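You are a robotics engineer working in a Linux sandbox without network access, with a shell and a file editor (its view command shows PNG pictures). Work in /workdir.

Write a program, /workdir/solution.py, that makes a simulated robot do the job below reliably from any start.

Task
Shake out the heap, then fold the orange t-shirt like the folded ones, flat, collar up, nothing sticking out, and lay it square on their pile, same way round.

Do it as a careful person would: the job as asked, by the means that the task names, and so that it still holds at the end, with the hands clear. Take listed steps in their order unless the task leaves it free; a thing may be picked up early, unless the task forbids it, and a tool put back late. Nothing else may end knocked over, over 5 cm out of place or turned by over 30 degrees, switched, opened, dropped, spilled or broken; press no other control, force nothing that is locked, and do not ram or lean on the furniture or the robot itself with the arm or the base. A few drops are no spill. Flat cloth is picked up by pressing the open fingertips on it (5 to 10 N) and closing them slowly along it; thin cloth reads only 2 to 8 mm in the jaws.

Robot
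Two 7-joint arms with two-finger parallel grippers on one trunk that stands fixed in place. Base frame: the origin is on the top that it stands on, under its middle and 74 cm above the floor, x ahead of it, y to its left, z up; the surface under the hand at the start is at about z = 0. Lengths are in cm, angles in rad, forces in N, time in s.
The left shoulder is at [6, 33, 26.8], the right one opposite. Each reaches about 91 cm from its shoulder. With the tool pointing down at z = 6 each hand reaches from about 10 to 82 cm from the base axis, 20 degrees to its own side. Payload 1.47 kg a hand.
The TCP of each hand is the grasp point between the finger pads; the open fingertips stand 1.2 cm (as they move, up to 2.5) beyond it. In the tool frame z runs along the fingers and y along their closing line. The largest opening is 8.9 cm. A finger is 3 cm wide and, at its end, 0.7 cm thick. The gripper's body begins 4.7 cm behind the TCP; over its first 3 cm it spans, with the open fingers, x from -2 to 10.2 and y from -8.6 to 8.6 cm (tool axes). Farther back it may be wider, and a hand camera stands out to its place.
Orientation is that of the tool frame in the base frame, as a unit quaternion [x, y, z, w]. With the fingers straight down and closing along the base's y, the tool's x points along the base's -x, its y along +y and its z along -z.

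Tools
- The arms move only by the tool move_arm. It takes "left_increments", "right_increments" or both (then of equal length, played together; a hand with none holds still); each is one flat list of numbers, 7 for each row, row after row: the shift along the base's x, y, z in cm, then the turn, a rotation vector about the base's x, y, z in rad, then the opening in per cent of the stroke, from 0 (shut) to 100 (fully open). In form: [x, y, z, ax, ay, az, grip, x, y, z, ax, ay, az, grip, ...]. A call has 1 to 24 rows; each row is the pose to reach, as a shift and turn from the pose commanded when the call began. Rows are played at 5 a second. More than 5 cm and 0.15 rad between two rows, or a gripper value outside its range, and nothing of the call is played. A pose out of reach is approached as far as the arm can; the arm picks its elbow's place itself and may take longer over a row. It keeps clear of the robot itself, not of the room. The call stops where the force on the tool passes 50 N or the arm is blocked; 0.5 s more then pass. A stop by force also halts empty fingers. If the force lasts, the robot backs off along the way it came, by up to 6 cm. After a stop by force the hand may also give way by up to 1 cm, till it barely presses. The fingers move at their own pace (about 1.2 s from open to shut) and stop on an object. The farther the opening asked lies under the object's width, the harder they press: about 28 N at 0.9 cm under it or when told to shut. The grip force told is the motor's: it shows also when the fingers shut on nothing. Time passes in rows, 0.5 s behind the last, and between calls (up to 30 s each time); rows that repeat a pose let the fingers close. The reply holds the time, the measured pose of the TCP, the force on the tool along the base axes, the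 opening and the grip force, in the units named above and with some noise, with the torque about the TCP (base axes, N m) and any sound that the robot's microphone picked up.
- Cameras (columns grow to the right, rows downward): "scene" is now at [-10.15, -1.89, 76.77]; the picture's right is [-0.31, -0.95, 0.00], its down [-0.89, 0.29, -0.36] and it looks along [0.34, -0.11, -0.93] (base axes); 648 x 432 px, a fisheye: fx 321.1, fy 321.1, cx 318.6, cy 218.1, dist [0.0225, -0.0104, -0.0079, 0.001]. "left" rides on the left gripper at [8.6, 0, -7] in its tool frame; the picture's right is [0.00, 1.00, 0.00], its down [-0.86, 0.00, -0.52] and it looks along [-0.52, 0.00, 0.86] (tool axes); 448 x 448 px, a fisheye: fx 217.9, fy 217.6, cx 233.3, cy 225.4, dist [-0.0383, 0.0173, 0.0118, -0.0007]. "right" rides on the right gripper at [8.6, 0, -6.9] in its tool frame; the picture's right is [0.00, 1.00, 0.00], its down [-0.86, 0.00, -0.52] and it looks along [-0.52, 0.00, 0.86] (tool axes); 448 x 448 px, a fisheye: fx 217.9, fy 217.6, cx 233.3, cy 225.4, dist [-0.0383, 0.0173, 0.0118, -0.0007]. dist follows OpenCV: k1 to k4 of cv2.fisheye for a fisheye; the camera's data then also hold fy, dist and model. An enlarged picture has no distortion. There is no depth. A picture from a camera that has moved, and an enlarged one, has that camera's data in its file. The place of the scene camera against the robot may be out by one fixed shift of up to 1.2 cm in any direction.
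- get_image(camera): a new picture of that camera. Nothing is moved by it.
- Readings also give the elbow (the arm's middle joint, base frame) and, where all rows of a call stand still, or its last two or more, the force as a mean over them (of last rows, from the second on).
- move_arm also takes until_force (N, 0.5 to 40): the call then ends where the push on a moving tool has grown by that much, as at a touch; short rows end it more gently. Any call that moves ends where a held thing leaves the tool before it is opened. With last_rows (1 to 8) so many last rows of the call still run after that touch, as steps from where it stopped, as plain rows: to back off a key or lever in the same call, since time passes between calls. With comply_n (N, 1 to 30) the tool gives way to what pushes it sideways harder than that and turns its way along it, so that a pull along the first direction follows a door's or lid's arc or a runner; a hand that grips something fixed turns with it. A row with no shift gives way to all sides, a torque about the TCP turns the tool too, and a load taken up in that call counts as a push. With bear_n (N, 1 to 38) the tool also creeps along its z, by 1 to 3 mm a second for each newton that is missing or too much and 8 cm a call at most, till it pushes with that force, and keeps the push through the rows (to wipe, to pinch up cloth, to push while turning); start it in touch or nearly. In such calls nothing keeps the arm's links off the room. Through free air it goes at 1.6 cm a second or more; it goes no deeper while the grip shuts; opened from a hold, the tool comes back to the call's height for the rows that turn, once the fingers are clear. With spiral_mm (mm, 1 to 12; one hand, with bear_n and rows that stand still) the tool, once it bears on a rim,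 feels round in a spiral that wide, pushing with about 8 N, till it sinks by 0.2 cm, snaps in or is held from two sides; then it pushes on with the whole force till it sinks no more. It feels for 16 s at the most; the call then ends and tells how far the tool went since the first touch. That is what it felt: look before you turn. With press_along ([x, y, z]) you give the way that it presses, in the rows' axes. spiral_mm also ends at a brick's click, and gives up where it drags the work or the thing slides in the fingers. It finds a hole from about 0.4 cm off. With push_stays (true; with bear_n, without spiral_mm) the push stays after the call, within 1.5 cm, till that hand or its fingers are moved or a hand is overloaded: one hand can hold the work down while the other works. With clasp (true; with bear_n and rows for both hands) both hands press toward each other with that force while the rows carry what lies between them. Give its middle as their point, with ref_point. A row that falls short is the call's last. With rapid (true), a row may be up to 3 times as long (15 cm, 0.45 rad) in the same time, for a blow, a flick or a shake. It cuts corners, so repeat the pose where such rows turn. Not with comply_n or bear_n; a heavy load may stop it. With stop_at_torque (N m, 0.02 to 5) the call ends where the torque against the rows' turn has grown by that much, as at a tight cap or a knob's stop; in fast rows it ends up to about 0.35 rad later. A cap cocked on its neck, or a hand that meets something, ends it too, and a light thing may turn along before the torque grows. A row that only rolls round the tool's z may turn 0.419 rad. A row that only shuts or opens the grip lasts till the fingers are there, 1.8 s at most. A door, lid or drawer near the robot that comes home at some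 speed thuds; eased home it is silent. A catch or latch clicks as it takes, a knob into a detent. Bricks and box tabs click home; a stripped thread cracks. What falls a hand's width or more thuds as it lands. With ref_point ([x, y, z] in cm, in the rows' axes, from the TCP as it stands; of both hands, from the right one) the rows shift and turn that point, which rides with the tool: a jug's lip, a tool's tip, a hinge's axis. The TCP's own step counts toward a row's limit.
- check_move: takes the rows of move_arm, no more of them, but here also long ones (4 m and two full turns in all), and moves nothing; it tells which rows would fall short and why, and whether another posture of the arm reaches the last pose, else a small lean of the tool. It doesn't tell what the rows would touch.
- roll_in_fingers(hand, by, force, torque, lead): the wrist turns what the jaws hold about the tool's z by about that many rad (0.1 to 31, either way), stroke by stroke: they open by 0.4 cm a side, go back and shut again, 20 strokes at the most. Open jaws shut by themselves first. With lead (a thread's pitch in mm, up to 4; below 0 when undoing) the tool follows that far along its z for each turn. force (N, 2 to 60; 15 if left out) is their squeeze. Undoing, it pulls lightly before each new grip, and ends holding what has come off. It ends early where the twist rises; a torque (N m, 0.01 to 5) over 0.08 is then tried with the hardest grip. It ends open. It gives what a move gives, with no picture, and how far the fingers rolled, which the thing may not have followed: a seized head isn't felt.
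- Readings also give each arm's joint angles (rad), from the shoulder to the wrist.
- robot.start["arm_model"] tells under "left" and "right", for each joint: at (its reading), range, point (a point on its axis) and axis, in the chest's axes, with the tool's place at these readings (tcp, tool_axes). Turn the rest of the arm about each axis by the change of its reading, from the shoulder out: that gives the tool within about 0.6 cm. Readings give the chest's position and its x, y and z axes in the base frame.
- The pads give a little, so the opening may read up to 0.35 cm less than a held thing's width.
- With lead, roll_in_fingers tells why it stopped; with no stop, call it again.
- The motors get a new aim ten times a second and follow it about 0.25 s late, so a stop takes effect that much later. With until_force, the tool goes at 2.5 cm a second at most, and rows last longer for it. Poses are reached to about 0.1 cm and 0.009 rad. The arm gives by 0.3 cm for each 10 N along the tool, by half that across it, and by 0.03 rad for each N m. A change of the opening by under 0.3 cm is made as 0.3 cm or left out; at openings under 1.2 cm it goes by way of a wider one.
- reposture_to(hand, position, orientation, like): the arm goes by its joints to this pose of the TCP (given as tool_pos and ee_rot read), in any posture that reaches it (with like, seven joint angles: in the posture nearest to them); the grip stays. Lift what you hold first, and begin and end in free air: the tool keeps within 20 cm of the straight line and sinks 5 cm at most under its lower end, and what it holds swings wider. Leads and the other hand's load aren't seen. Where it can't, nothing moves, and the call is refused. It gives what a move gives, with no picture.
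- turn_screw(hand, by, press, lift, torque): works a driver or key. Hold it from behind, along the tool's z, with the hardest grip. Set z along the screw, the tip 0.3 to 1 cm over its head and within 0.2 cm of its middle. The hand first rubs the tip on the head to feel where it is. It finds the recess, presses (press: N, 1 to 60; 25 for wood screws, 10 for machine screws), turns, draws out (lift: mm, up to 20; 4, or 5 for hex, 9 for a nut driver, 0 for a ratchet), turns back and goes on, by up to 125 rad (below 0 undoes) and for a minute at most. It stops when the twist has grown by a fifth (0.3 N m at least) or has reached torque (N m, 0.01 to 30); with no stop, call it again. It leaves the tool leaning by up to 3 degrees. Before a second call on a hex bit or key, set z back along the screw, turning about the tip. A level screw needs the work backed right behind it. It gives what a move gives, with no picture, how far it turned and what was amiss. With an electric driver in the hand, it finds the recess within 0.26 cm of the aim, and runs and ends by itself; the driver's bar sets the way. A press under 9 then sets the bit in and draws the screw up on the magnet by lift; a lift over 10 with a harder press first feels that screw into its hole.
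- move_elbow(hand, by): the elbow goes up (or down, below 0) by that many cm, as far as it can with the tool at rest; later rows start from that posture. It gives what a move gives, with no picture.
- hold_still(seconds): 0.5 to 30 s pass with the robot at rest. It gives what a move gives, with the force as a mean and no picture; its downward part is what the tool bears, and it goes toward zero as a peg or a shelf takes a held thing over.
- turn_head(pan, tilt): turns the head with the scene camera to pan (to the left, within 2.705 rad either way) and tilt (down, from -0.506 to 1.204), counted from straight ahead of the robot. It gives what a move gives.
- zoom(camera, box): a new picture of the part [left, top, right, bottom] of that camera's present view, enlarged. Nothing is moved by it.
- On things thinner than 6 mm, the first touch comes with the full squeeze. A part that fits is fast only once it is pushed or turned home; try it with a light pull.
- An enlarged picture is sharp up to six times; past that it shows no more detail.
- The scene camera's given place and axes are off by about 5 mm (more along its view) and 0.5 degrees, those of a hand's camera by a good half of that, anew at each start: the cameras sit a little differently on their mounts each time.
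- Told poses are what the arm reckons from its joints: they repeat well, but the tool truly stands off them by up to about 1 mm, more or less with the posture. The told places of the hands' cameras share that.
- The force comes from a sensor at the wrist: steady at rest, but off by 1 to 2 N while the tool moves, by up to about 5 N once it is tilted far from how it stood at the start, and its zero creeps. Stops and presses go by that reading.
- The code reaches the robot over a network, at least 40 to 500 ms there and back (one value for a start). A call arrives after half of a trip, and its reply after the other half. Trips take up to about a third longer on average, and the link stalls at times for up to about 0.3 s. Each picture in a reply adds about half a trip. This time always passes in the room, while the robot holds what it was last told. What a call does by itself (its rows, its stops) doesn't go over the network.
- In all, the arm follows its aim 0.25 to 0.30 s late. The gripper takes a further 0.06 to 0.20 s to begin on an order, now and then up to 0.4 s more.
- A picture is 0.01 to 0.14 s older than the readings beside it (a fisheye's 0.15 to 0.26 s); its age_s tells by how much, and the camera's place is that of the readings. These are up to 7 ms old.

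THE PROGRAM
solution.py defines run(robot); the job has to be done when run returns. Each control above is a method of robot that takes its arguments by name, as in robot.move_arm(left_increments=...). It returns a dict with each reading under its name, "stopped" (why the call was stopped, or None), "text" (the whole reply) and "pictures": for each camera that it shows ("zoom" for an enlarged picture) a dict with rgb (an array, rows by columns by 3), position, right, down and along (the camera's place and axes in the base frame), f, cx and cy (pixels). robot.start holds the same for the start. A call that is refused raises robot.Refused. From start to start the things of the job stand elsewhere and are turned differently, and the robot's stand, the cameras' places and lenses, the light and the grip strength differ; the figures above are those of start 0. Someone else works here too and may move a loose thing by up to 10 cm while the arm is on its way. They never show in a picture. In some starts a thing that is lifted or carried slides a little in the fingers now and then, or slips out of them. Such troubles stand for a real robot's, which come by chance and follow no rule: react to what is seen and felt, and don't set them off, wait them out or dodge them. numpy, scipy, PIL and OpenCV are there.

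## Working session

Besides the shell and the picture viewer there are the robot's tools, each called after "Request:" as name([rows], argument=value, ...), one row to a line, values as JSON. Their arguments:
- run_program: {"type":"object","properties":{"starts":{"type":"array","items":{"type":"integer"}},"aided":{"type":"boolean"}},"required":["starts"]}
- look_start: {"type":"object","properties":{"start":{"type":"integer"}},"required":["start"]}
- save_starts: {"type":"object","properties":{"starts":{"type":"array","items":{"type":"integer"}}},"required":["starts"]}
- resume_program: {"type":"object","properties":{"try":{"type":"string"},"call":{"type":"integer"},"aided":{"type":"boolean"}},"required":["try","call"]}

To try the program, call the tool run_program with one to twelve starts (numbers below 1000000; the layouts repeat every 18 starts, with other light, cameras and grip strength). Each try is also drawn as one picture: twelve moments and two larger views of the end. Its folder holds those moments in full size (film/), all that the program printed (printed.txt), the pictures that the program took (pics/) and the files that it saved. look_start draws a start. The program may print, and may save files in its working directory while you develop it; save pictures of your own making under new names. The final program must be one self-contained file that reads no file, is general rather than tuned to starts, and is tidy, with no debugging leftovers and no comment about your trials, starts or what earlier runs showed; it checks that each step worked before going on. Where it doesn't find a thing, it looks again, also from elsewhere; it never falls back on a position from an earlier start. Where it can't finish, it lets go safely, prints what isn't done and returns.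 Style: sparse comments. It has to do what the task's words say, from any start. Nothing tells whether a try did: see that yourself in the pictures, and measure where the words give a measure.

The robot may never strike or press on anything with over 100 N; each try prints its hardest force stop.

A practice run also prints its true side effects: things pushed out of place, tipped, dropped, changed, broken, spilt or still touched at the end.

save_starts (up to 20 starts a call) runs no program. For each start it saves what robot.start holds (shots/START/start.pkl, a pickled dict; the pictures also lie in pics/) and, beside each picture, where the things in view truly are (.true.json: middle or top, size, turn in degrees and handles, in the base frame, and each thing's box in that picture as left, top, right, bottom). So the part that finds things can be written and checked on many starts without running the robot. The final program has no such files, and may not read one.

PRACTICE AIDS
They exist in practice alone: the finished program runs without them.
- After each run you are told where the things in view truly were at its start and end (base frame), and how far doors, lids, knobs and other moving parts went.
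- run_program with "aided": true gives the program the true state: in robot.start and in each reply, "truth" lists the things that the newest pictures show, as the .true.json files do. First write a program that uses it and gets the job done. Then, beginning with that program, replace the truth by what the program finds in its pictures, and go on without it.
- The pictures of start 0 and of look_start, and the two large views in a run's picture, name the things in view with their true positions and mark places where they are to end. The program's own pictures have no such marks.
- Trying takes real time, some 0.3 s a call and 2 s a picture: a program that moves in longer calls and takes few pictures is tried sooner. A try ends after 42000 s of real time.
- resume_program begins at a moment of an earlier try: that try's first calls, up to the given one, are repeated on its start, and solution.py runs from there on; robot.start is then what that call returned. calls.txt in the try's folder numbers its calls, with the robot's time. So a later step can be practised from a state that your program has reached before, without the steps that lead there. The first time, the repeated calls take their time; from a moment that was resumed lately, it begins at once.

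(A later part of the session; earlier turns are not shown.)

View /workdir/pics/m.png

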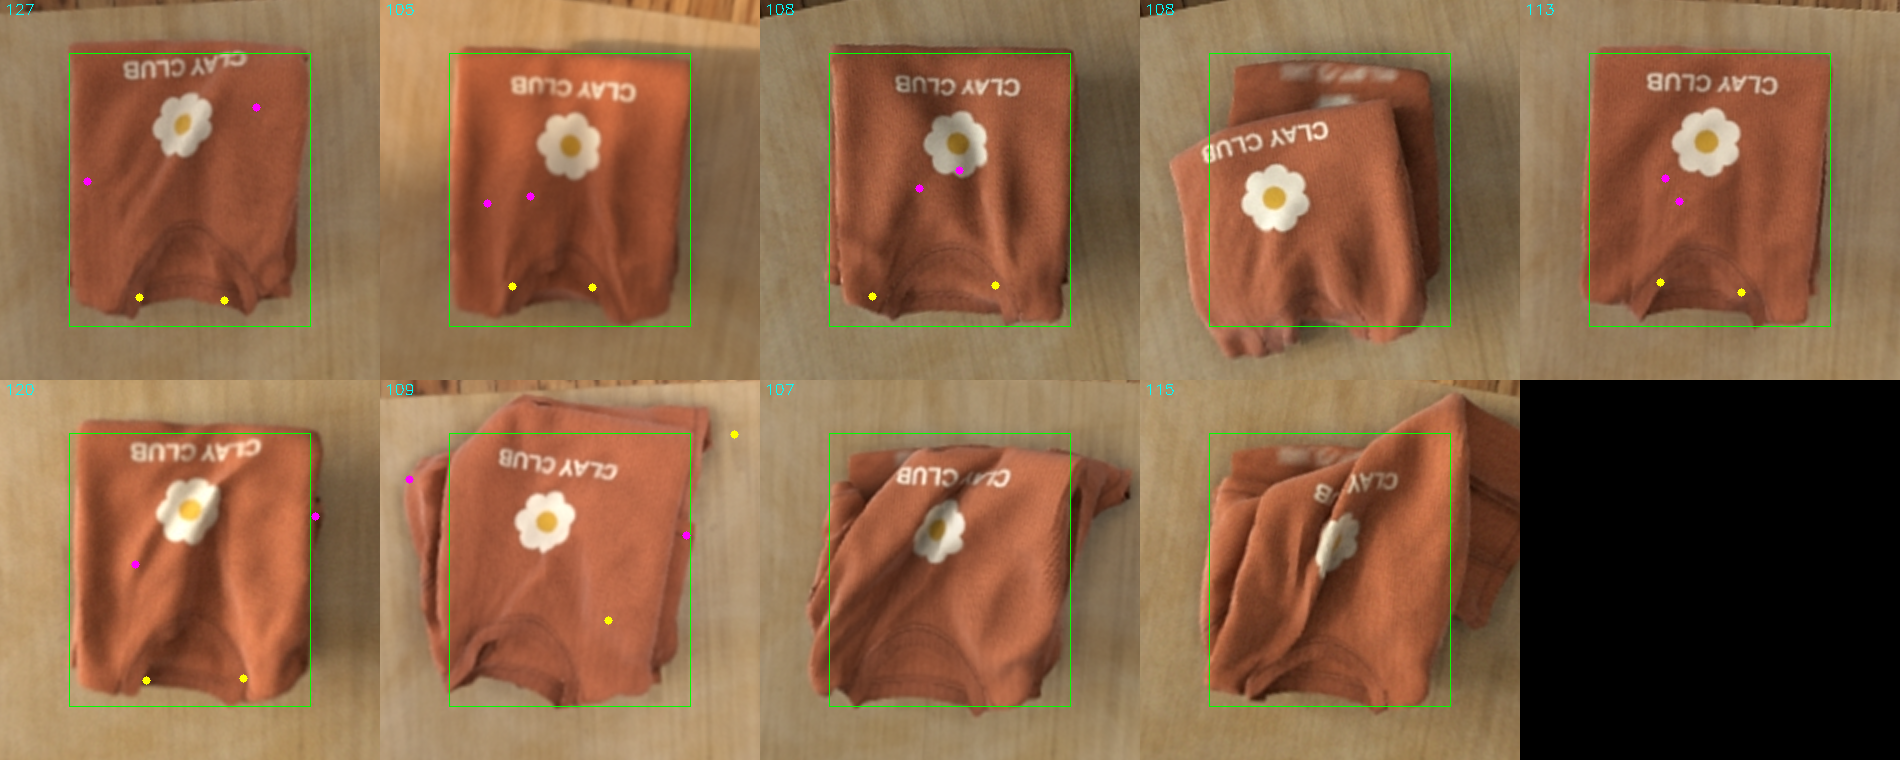

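```bash
cd /workdir && for s in 109 127 112 130 114 118 105 107 108 113 115 120; do echo "== $s"; grep -B3 RETRY runs/013_start$s/log.txt | grep -v '^--' | cut -c1-420 | grep -E 'RETRY|stopp|short|meet|reach|block' | head -12; done
```

```text
== 109
== 127
== 112
#95 pinch:move_arm t=196.0 (+4.1, real 11/5813) | l [21.9, 17.0, 16.3] F[-1, 0, 0] o4.72 g0 j3=-0.9 | r [43.6, 11.1, 17.8] F[0, 0, 0] o4.72 g0 j3=-1.6 right hand out of reach, approached as far as the arm can: row 6 (row 6: joint 1 at its end (1 is at the shoulder); short by 6.3 cm and 0.017 rad)
RETRY a hand did not get there
#99 pinch:move_arm t=201.5 (+2.7, real 17/5851) | l [21.8, 17.3, 16.3] F[-1, 0, 0] o4.72 g0 j3=-1.0 | r [46.6, 10.0, 18.1] F[-1, 1, 1] o4.72 g0 j3=-1.6 right hand out of reach, approached as far as the arm can: row 6 (row 6: joint 1 at its end (1 is at the shoulder); short by 7.7 cm and 0.017 rad)
RETRY a hand did not get there
#103 pinch:move_arm t=207.3 (+2.9, real 18/5891) | l [21.8, 17.1, 16.4] F[0, 0, 0] o4.72 g0 j3=-1.0 | r [43.8, 11.0, 17.8] F[0, 0, 0] o4.72 g0 j3=-1.6 right hand out of reach, approached as far as the arm can: row 6 (row 6: joint 1 at its end (1 is at the shoulder); short by 6.5 cm and 0.017 rad)
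RETRY a hand did not get there
#108 pinch:move_arm t=213.8 (+3.4, real 12/5921) | l [22.0, 18.9, 16.3] F[-1, 0, 0] o4.72 g0 j3=-1.1 | r [44.1, 11.1, 17.9] F[0, 0, 0] o4.72 g0 j3=-1.6 right hand out of reach, approached as far as the arm can: row 8 (row 8: joint 1 at its end (1 is at the shoulder); short by 6.8 cm and 0.314 rad)
RETRY a hand did not get there
#113 pinch:move_arm t=220.3 (+3.0, real 18/5961) | l [49.9, -9.3, 16.1] F[0, 0, 0] o4.72 g0 j3=-1.5 | r [23.7, -28.6, 14.4] F[0, 0, 1] o4.72 g0 j3=-0.8 left hand out of reach, approached as far as the arm can: row 6 (row 6: joint 1 at its end (1 is at the shoulder); short by 7.0 cm and 0.227 rad)
RETRY a hand did not get there
RETRY a move was cut short
RETRY the fingers missed the cloth
== 130
== 114
#77 pinch:move_arm t=160.5 (+3.3, real 8/4622) | l [41.9, -19.6, 18.5] F[0, 0, 1] o4.77 g0 j3=0.9 | r [22.8, -24.2, 18.4] F[0, 0, 0] o4.77 g0 j3=0.5 left hand out of reach, approached as far as the arm can: row 6 (row 6: the arm would meet the other arm; short by 0.4 cm and 0.0 rad)
RETRY a hand did not get there
#81 pinch:move_arm t=168.4 (+3.4, real 9/4647) | l [42.1, -20.0, 18.4] F[0, 0, 0] o4.77 g0 j3=0.9 | r [22.8, -24.4, 18.4] F[0, 0, 0] o4.77 g0 j3=0.5 left hand out of reach, approached as far as the arm can: row 7 (row 7: the arm would meet the other arm; short by 11.4 cm and 0.052 rad) / right hand out of reach, approached as far as the arm can: row 7 (row 7: the arm would meet the other arm; short by 4.3 
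RETRY a hand did not get there
#85 pinch:move_arm t=177.0 (+3.6, real 11/4677) | l [42.0, -20.2, 18.4] F[0, 0, 0] o4.77 g0 j3=0.9 | r [22.8, -24.4, 18.5] F[0, 0, 0] o4.77 g0 j3=0.4 left hand out of reach, approached as far as the arm can: row 7 (row 7: the arm would meet the other arm; short by 11.3 cm and 0.052 rad) / right hand out of reach, approached as far as the arm can: row 7 (row 7: the arm would meet the other arm; short by 4.2 
RETRY a hand did not get there
#158 pinch:move_arm t=330.7 (+3.3, real 10/8112) | l [42.8, -20.3, 18.2] F[0, 1, 0] o4.81 g0 j3=0.7 | r [22.6, -23.8, 17.9] F[1, 0, 0] o4.77 g0 j3=0.6 left hand out of reach, approached as far as the arm can: row 7 (row 7: the arm would meet the other arm; short by 10.2 cm and 0.052 rad) / right hand out of reach, approached as far as the arm can: row 7 (row 7: the arm would meet the other arm; short by 3.2 
RETRY a hand did not get there
#162 pinch:move_arm t=337.8 (+3.2, real 9/8138) | l [42.9, -20.7, 18.1] F[0, 0, 0] o4.77 g0 j3=0.7 | r [22.5, -23.8, 17.9] F[0, 0, 0] o4.77 g0 j3=0.5 left hand out of reach, approached as far as the arm can: row 7 (row 7: the arm would meet the other arm; short by 9.9 cm and 0.052 rad) / right hand out of reach, approached as far as the arm can: row 7 (row 7: the arm would meet the other arm; short by 3.2 c
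RETRY a hand did not get there
#166 pinch:move_arm t=344.9 (+3.2, real 10/8165) | l [43.0, -20.7, 18.2] F[1, 0, 0] o4.81 g0 j3=0.7 | r [22.5, -23.6, 18.0] F[0, 0, 0] o4.77 g0 j3=0.4 left hand out of reach, approached as far as the arm can: row 7 (row 7: the arm would meet the other arm; short by 9.9 cm and 0.052 rad) / right hand out of reach, approached as far as the arm can: row 7 (row 7: the arm would meet the other arm; short by 3.2 c
RETRY a hand did not get there
== 118
#188 move:move_arm t=371.0 (+1.1, real 45/10890) | l [14.8, 13.7, 4.9] F[0, -1, 0] o0.32 g28 j3=0.5 | r [39.3, 20.5, 6.9] F[0, 0, -1] o3.27 g18 j3=0.2 stopped in row 3 (right hand): the held thing left the tool; the commanded pose is now the measured one
RETRY a move was cut short
#205 move:move_arm t=395.4 (+2.3, real 75/11239) | l [49.4, -7.4, 22.1] F[-1, -1, 0] o0.24 g28 j3=-0.2 | r [11.0, -22.5, 17.4] F[0, 0, -1] o0.24 g28 j3=0.2 right hand out of reach, approached as far as the arm can: row 4 (row 4: the arm would meet the robot's body; short by 8.3 cm and 0.14 rad)
RETRY a move was cut short
#215 pinch:move_arm t=414.6 (+2.1, real 6/11473) | l [56.9, -11.9, 7.5] F[0, -1, 1] o4.72 g0 j3=-0.3 | r [13.9, -24.6, 8.1] F[0, 0, 0] o4.75 g0 j3=-1.0 right hand out of reach, approached as far as the arm can: row 3 (row 3: the arm would meet the robot's body; short by 0.6 cm and 0.0 rad)
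RETRY a hand did not get down
#223 pinch:move_arm t=425.0 (+2.2, real 11/11522) | l [56.6, -12.1, 5.8] F[0, -1, 0] o4.72 g0 j3=-0.3 | r [14.0, -24.5, 7.9] F[0, 0, 0] o4.75 g0 j3=-1.0 right hand out of reach, approached as far as the arm can: row 3 (row 3: the arm would meet the robot's body; short by 2.1 cm and 0.0 rad)
RETRY a hand did not get down
== 105
#110 move:move_arm t=261.9 (+3.8, real 94/8093) | l [12.0, 17.4, 28.1] F[0, -1, 0] o0.32 g28 j3=0.4 | r [14.2, -33.1, 31.5] F[0, 1, 0] o0.24 g28 j3=0.1 right hand out of reach, approached as far as the arm can: row 7 (row 7: the arm would meet the robot's body; short by 4.1 cm and 0.087 rad)
RETRY a move was cut short
RETRY the shirt is not where it was seen
== 107
== 108
RETRY the shirt is not where it was seen
== 113
RETRY the shirt is not where it was seen
== 115
#95 pinch:move_arm t=210.2 (+2.0, real 127/6774) | l [49.1, 14.2, 2.9] F[0, 0, 2] o0.81 g1 j3=0.3 | r [31.5, 1.0, 2.5] F[0, 1, 0] o0.63 g1 j3=0.7 stopped in row 4 (right hand): the held thing left the tool; the commanded pose is now the measured one
RETRY the cloth slipped out
#165 move:move_arm t=365.1 (+1.6, real 76/11140) | l [24.1, 7.3, 12.3] F[0, 0, 0] o0.33 g11 j3=1.2 | r [25.8, -8.1, 14.0] F[0, 1, 0] o0.48 g18 j3=0.9 left hand out of reach, approached as far as the arm can: row 4 (row 4: the arm would meet the robot's body; short by 2.2 cm and 0.0 rad) / stops so far: 1, the hardest at 65 N
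RETRY a move was cut short
== 120
```

```bash
cd /workdir && grep -h -E '^(span|hanging)' runs/013_start*/log.txt | paste - - | head -70; head -c 1500 runs/013_start105/calls.txt
```

```text
hanging 32.9 pale 0.0	hanging 54.1 pale 0.0
hanging 41.4 pale 0.433	span 32.8 hem
hanging 21.8 pale 0.049	span 51.2 None
hanging 32.1 pale 0.0	span 35.1 None
hanging 34.5 pale 0.008	span 35.1 None
hanging 47.9 pale 0.068	span 32.5 hem
hanging 33.5 pale 0.0	hanging 32.6 pale 0.0
span 36.4 None	hanging 46.4 pale 0.0
span 26.9 hem	hanging 40.7 pale 0.119
span 28.7 shoulders	hanging 49.7 pale 0.0
span 31.2 hem	hanging 33.0 pale 0.0
hanging 52.4 pale 0.0	hanging 28.2 pale 0.017
span 54.3 None	hanging 31.1 pale 0.0
span 48.2 None	hanging 46.3 pale 0.11
span 32.9 hem	hanging 33.0 pale 0.0
hanging 53.4 pale 0.0	hanging 54.7 pale 0.0
span 30.8 None	hanging 48.9 pale 0.0
span 19.9 hem	hanging 42.4 pale 0.109
span 27.6 shoulders	hanging 38.4 pale 0.0
hanging 28.4 pale 0.0	span 48.9 None
hanging 46.4 pale 0.0	span 27.4 hem
hanging 37.7 pale 0.062	span 33.8 shoulders
hanging 44.7 pale 0.0	span 30.7 hem
hanging 39.2 pale 0.112	span 30.8 shoulders
hanging 45.8 pale 0.0	span 39.2 None
hanging 32.9 pale 0.016	span 51.1 None
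hanging 47.8 pale 0.073	span 38.9 hem
hanging 45.8 pale 0.0	span 32.3 shoulders
hanging 45.2 pale 0.113	span 28.8 hem
hanging 37.5 pale 0.0	span 48.7 None
hanging 32.2 pale 0.0	hanging 63.0 pale 0.0
hanging 21.1 pale 0.057	span 29.8 None
hanging 26.1 pale 0.068	span 42.4 None
hanging 44.1 pale 0.092	span 28.9 hem
hanging 50.2 pale 0.0	span 27.0 shoulders
hanging 32.2 pale 0.0	hanging 53.8 pale 0.0
hanging 32.4 pale 0.0	span 44.7 None
hanging 46.9 pale 0.082	span 27.0 hem
hanging 50.7 pale 0.0	span 27.5 shoulders
hanging 50.4 pale 0.117	span 20.2 hem
hanging 53.0 pale 0.0	span 25.7 shoulders
hanging 47.8 pale 0.118	span 28.0 hem
hanging 49.8 pale 0.0	span 26.9 shoulders
hanging 47.8 pale 0.116	span 23.7 hem
hanging 53.0 pale 0.0	span 23.3 shoulders
hanging 46.6 pale 0.112	span 27.8 hem
hanging 50.4 pale 0.0	span 24.5 shoulders
hanging 46.1 pale 0.132	span 28.9 hem
hanging 33.6 pale 0.0	hanging 25.5 pale 0.005
span 44.2 None	hanging 41.8 pale 0.0
hanging 32.3 pale 0.011	span 44.9 None
hanging 48.1 pale 0.0	span 32.0 hem
hanging 47.0 pale 0.0	hanging 34.8 pale 0.0
span 43.9 None	hanging 43.8 pale 0.095
span 32.4 hem	hanging 51.9 pale 0.0
span 26.3 shoulders	hanging 35.6 pale 0.0
hanging 55.9 pale 0.0	hanging 26.7 pale 0.005
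span 54.9 None	hanging 42.2 pale 0.0
span 34.2 None	hanging 42.5 pale 0.089
span 31.1 hem	hanging 44.9 pale 0.0
span 32.3 hem	hanging 40.7 pale 0.099
span 28.1 shoulders	hanging 52.4 pale 0.0
hanging 52.3 pale 0.0	span 26.9 None
hanging 44.4 pale 0.039	span 39.1 None
hanging 46.9 pale 0.079	span 31.0 hem
hanging 49.5 pale 0.0	span 36.1 shoulders
hanging 48.9 pale 0.117	span 31.9 hem
hanging 54.1 pale 0.0	hanging 34.4 pale 0.0
span 40.4 hem	hanging 46.1 pale 0.051
span 38.8 None	hanging 28.4 pale 0.0
1 3.4 s reposture_to
2 7.0 s reposture_to
3 8.6 s turn_head
4 9.0 s get_image
5 9.8 s zoom
6 11.9 s move_arm
7 12.4 s get_image
8 14.4 s move_arm
9 14.8 s get_image
10 16.5 s move_arm
11 18.1 s zoom
12 21.8 s move_arm
13 22.2 s get_image
14 22.9 s get_image
15 25.6 s move_arm
16 32.2 s move_arm
17 36.7 s move_arm
18 39.7 s move_arm
19 43.4 s move_arm
20 43.8 s zoom
21 46.8 s move_arm
22 47.3 s get_image
23 48.0 s get_image
24 50.1 s move_arm
25 53.0 s move_arm
26 56.7 s move_arm
27 59.5 s move_arm
28 62.4 s move_arm
29 62.9 s zoom
30 66.3 s move_arm
31 66.8 s get_image
32 67.5 s get_image
33 71.5 s move_arm
34 78.1 s move_arm
35 82.9 s move_arm
36 85.7 s move_arm
37 88.2 s move_arm
38 88.6 s zoom
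39 91.5 s move_arm
40 91.9 s get_image
41 93.9 s move_arm
42 96.6 s move_arm
43 100.9 s move_arm
44 105.0 s move_arm
45 107.4 s move_arm
46 109.8 s move_arm
47 110.2 s zoom
48 112.7 s move_arm
49 113.1 s get_image
50 113.8 s get_image
51 115.9 s move_arm
52 119.3 s move_arm
53 122.1 s move_arm
54 126.4 s move_arm
55 129.9 s move_arm
56 132.7 s move_arm
57 135.4 s move_arm
58 139.7 s reposture_to
59 141.4 s move_arm
60 141.8 s get_image
61 144.1 s move_arm
62 144.6 s zoom
63 148.4 s move_arm
64 150.2 s move_arm
65 155.0 s move_arm
66 158.9 s move_arm
67 162.1 s move_arm
68 162.4 s zoom
69 166.4 s move_arm
70 168.9 s move_arm
71 171.9 s move_arm
72 177.1 s reposture_to
73 177.5 s zoom
74 178.6 s zoom
75 180.7 s move_arm
76 181.2 s get_image
77 183.4 s move_arm
78 189.9 s move_arm
79 19
```

```bash
cd /workdir && grep -h -A1 '^on pile' runs/01[23]_start*/log.txt | grep -v '^--' | paste - - | cut -c1-200; grep -h '^pile' runs/013_start*/log.txt | cut -c1-150; cat dev/replay.py dev/t8.py; cat dev/fake2.py
```

```text
on pile [0.5 0.3] -0.02	packet [45.8 37.2] -0.29 [21.3 23. ] bulge 1.2 dent 0.6 spot [0.8 3.7]
on pile [1.  0.3] 0.04	packet [46.1 37.5] -0.28 [22.  22.5] bulge 0.7 dent 0.6 spot [0.2 4.4]
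on pile [-0.  -0.2] -0.04	packet [45.  39.8] -0.33 [21.7 23.1] bulge 0.9 dent 0.7 spot [-0.4  3.9]
on pile [-0.3  0.4] 0.0	packet [47.7 38.1] 0.1 [20.6 23.5] bulge 0.9 dent 0.8 spot [0.2 3.2] D 14.9
on pile [ 0.  -0.5] -0.07	packet [45.  33.5] -0.07 [22.2 21.4] bulge 4.4 dent 0.7 spot [-0.8  3.8] D 14.5
on pile [0.  0.5] -0.0	packet [46.2 37.3] -0.26 [21.5 23.5] bulge 0.8 dent 0.5 spot [0.3 3. ] D 14.8
on pile [-1.7 -2. ] 1.67	packet [44.2 39.6] 1.42 [23.7 22.4] bulge 1.2 dent 1.6 spot [0.9 3.1] D 14.3
on pile [-1.1  1.9] -0.13	packet [45.1 40.6] -0.23 [23.1 25.2] bulge 2.6 dent 1.5 spot [-1.4  1.9] D 14.5
on pile [-0.5  0.6] -0.02	packet [48.4 40.2] -0.01 [20.8 23.2] bulge 1.0 dent 0.4 spot [0.  3.2] D 14.8
on pile [3.1 1.4] 1.35	packet [47.2 36.1] 1.49 [25.3 24.5] bulge 3.9 dent 3.4 spot [0.4 2.5] D 14.8
on pile [-1.6 -2. ] 1.64	packet [37.8 36.8] 1.55 [24.5 22.5] bulge 0.8 dent 1.3 spot [1.7 2.6] D 13.8
on pile [0.6 0.2] -0.01	packet [47.8 36.7] -0.07 [20.7 23.6] bulge 0.8 dent 0.6 spot [-0.7  4.2] D 16.0
on pile [-0.2  0.8] 0.03	packet [44.4 39.8] -0.06 [20.5 23.6] bulge 1.1 dent 0.5 spot [-0.2  4.3] D 16.0
pile [47.32739553 37.762138  ] 95.44152313379546 [20.6469721  22.78622139] 3.3715277607850647 shift [-0.3100511  -1.17452692] table 66.53890685930959 
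pile [45.45569892 33.5118656 ] 90.34781483104437 [20.61970939 22.73750663] 3.452149752506429 shift [-0.33142799  0.28000156] table 65.60212836461338 6
pile [45.69355658 37.42877234] 75.28667828267047 [20.5189785  22.53080984] 3.749902114700049 shift [-1.30590556 -0.53931118] table 66.9603206412826 65
pile [43.11167746 39.68169844] 84.30615003753246 [20.58913566 22.77541342] 3.7904180424565963 shift [-1.30528465 -1.50667107] table 61.72745490981966 
pile [37.28195482 44.07782441] 86.5520479091821 [20.597396   22.63518356] 4.03080708957992 shift [-0.02745115  0.28234654] table 56.56352705410823 71.
pile [47.78897107 39.77088408] 90.50765450149159 [20.3761454  22.72363526] 3.9924387464488325 shift [ 0.38994459 -1.63878858] table 67.21442885771545 
pile [47.02381141 29.33973081] 90.4139481607233 [20.64447457 22.88103665] 3.735458475939999 shift [-1.6812054  -0.75120706] table 67.10911884301217 56
pile [45.45426572 38.96378084] 97.60494241200539 [20.61486871 22.76386796] 3.766127274425437 shift [-1.76125953 -0.68054535] table 66.23527198367678 6
pile [39.58501848 34.99980342] 84.6246845790942 [20.72795807 22.84813813] 3.9083899521142533 shift [0.39304451 1.01709787] table 62.07380427243173 61.
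pile [30.76714712  6.63776276] 157.06168278387858 [22.92156211 38.18434828] 3.941769596064743 shift [0.35700475 0.96540506] table 62.01836084784157 61
pile [47.6326369  37.25190427] 86.89158663714618 [20.51449656 22.67326789] 4.4715938453002515 shift [0.4000051  0.69749446] table 67.38677354709422 66
pile [43.64284405 39.71287745] 84.80734606336051 [20.73066804 22.96247504] 3.560596330278978 shift [-1.25355095 -0.40141084] table 61.701092989592155 
pile [37.39959428 44.42485841] 86.29053957007956 [20.46036853 22.63731828] 3.3887369095177498 shift [0.01840679 0.13644935] table 56.4277297356817 72.
"""Rebuilds a Job at each look of a recorded try."""
import sys,json,glob,cv2,re,ast,os,numpy as np
os.makedirs('/tmp/rep_start0',exist_ok=True); os.chdir('/tmp/rep_start0')
sys.path.insert(0,'/workdir'); import solution as S
S.dev_look=lambda *a:None
LINES=[]
S.log=lambda *a:LINES.append(' '.join(map(str,a)))
def load(f):
    p=json.load(open(f[:-4]+'.json')); p['rgb']=cv2.imread(f)[...,::-1].copy(); return p
def looks(rnd,s):
    d=glob.glob(f'/workdir/runs/{rnd:03d}_*start{s}')[0]
    files=[f for f in sorted(glob.glob(d+'/pics/*.png')) if '/000_' not in f]; k=0; seq=[]
    for l in open(d+'/log.txt'):
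        if l[0]=='#' and re.search(r':(get_image|zoom) ',l): seq.append(('pic',files[k])); k+=1
        elif l[0]=='#': seq.append(('move',None))
        elif l.startswith('look '): seq.append(('look',l))
    pics=[f for t,f in seq if t=='pic']
    import pickle
    st=pickle.load(open(f'/workdir/shots/{s%18}/start.pkl','rb'))
    q=[]; hp=pics[2:4]
    class R:
        start=st
        def zoom(self,**k): return {'pictures':{'zoom':load(q.pop(0))}}
        def get_image(self,camera): return {'pictures':{camera:load(hp.pop(0))}}
    J=S.Job(R()); J.scene=load(pics[0]); J.set_table(); q.append(pics[1])
    J.from_above=lambda pts:[J.hand_picture('left') for p in pts]
    assert J.find_pile(),'no pile'; n=0
    J.find_pile=lambda:LINES.append('PILE MOVED') and False
    J.hp,J.seq=hp,seq
    for i,(t,l) in enumerate(seq):
        if t=='look':
            n+=1; q[:]=[seq[i-1][1]]; J.look(); q[:]=[seq[i+1][1] if i+1<len(seq) and seq[i+1][0]=='pic' and 'zoom' in seq[i+1][1] else seq[i-1][1]]*3
            J.pic={**load(seq[i-1][1])}; J.pic['position']=np.array(J.pic['position'])+S.vec(J.shift,0); J.i=i
            m=re.search(r'\{.*\}',l)
            yield n,J,ast.literal_eval(m[0]) if m else None
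"""t8.py ROUND starts: what the present code decides at each recorded look"""
from replay import *
import multiprocessing as mp
rnd=int(sys.argv[1])
def one(s):
    out,ims=[],[]
    for n,J,t in looks(rnd,s):
        act=[]
        if J.hold: J.frame=J.landing(t['neck'][0]>35,59.3,25)
        im=S.top_view(J.pic,0.4)[...,::-1].copy(); px=lambda p:S.to_px(p).astype(int)
        def pairs(J,rim,corners,pairs):
            for p in rim.edge[rim.stitched][::3]: cv2.circle(im,px(p),2,(0,255,255),-1)
            for i in corners: cv2.line(im,px(rim.edge[i]),px(rim.edge[i]+S.unit(rim.out[i])*3),(255,0,0),2)
        S.dev_pairs=pairs
        def two(ends,hem):
            J.hold=hem
            act.append(f'two {hem}')
            for p,_ in ends: cv2.circle(im,px(p),8,(0,255,0) if hem else (255,255,255),3)
            J.held=[p for p,_ in ends]
        def one_(p,out,z=0): act.append('one'); cv2.circle(im,px(p),8,(255,0,255),3); J.held=[np.array([38,-42])]
        def side(f,s_):
            act.append(f'side {s_}'); J.frame,J.folded=f,(*J.folded,s_)
            for p in f.at(*S.SHIRT.T): cv2.circle(im,px(p),1,(0,255,0),-1)
        J.shake_two,J.shake_one,J.fold_side=two,one_,side
        J.fold_half=lambda f:act.append('half'); J.tow=lambda k:act.append('tow'); J.carry=lambda *a:act.append('carry'); J.search=lambda:act.append('search'); J.laid=None
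        J.look=lambda:None
        J.step(); del J.look
        if J.mask is not None: cv2.polylines(im,[px(S.outline(J.mask))],True,(255,255,0),1)
        out.append(f'{s}.{n} {act} | '+' | '.join(LINES)); LINES.clear()
        im=cv2.resize(im[20:400,160:660],(250,190),interpolation=cv2.INTER_AREA); cv2.putText(im,f'{s}.{n} {act}',(4,14),0,0.45,(255,255,0),1); ims.append(im)
    return out,ims
res=mp.Pool(6).map(one,[int(v) for v in sys.argv[2].split(',')])
for o,_ in res: print('\n'.join(l[:330] for l in o)) if len(sys.argv)>3 else 0
a=sum((i for _,i in res),[]); a+=[a[0]*0]*(-len(a)%8)
cv2.imwrite('/workdir/pics/m.png',np.vstack([np.hstack(a[i:i+8]) for i in range(0,len(a),8)]))
"""Dry run of single ops with the stand-in robot: reach and row limits."""
import sys,re
src=open('/workdir/dev/fake.py').read().replace('S.run(Fake())','')
exec(src)
S.dev_look=lambda *a:None
J=S.Job(S.Logged(Fake()))
for h in S.HANDS: J.arms.reposture(h,*J.park_pose(h))
J.survey(); J.look(); J.register=lambda pts:dict.fromkeys(pts,0)
def attempt(name,fn):
    S.log('==',name)
    try: fn()
    except S.Retry as e: S.log('RETRY',e); J.recover()
far=J.far=float(sys.argv[2])
for faces in (True,False):
    J.hanging=lambda x,top,below=0:(48,faces)
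    for ends in ([(np.array([far-8,10.]),np.array([0,1.])),(np.array([far-40,8.]),np.array([0,1.]))],
                 [(np.array([12,14.]),np.array([-1,0.])),(np.array([12,-18.]),np.array([-1,0.]))],
                 [(np.array([far-2,12.]),np.array([1,0.])),(np.array([far-2,-20.]),np.array([1,0.]))]):
        attempt(f'hem {faces} {ends[0][0]}',lambda:J.shake_two(ends,'hem'))
    for cf in (True,False):
        J.frame=f=J.landing(cf,59.3,25); J.hold='hem'; J.mask=S.paint(f.at(*S.SHIRT.T))&(J.inset>0.5)
        (_,hold,ends),=J.other_end(S.outline(J.mask))
        attempt(f'shoulders {faces} far={cf} {np.round([e[0] for e in ends],1).tolist()}',lambda:J.shake_two(ends,hold))
J.hanging=lambda x,top,below=0:(30,False)
attempt('nonhem',lambda:J.shake_two([(np.array([36,10.]),np.array([0,1.])),(np.array([40,-44.]),np.array([0.5,-.85]))],None))
attempt('one',lambda:J.shake_one(np.array([28,-18.]),np.array([-.7,.7])))
attempt('one pile',lambda:J.shake_one(J.pile.at(0,4),J.pile.v,5))
for f in (J.landing(True,59.3,25),J.landing(False,59.3,25),J.landing(False,56,25)):
  for cut in (99,18.3):
    f.hem=0; J.mask=S.paint(f.at(np.clip(S.SHIRT[:,0],-cut,cut),S.SHIRT[:,1])); J.folded=()
    for s_ in (1,-1): attempt(f'side {f.o} {f.turn:.2f} {s_} {cut}',lambda:J.fold_side(f,s_))
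  attempt('half',lambda:J.fold_half(f))
  k=S.Packet(S.paint(f.at(np.array([-10.5,10.5,10.5,-10.5]),np.array([0,0,24,24]))),f.at(0,17))
  attempt('tow',lambda:J.tow(k))
k.lay((42,-6),-0.3); attempt('carry',lambda:J.carry(k))
k.spot[1]=9; attempt('carry deep',lambda:J.carry(k))
attempt('recover',J.recover)
```

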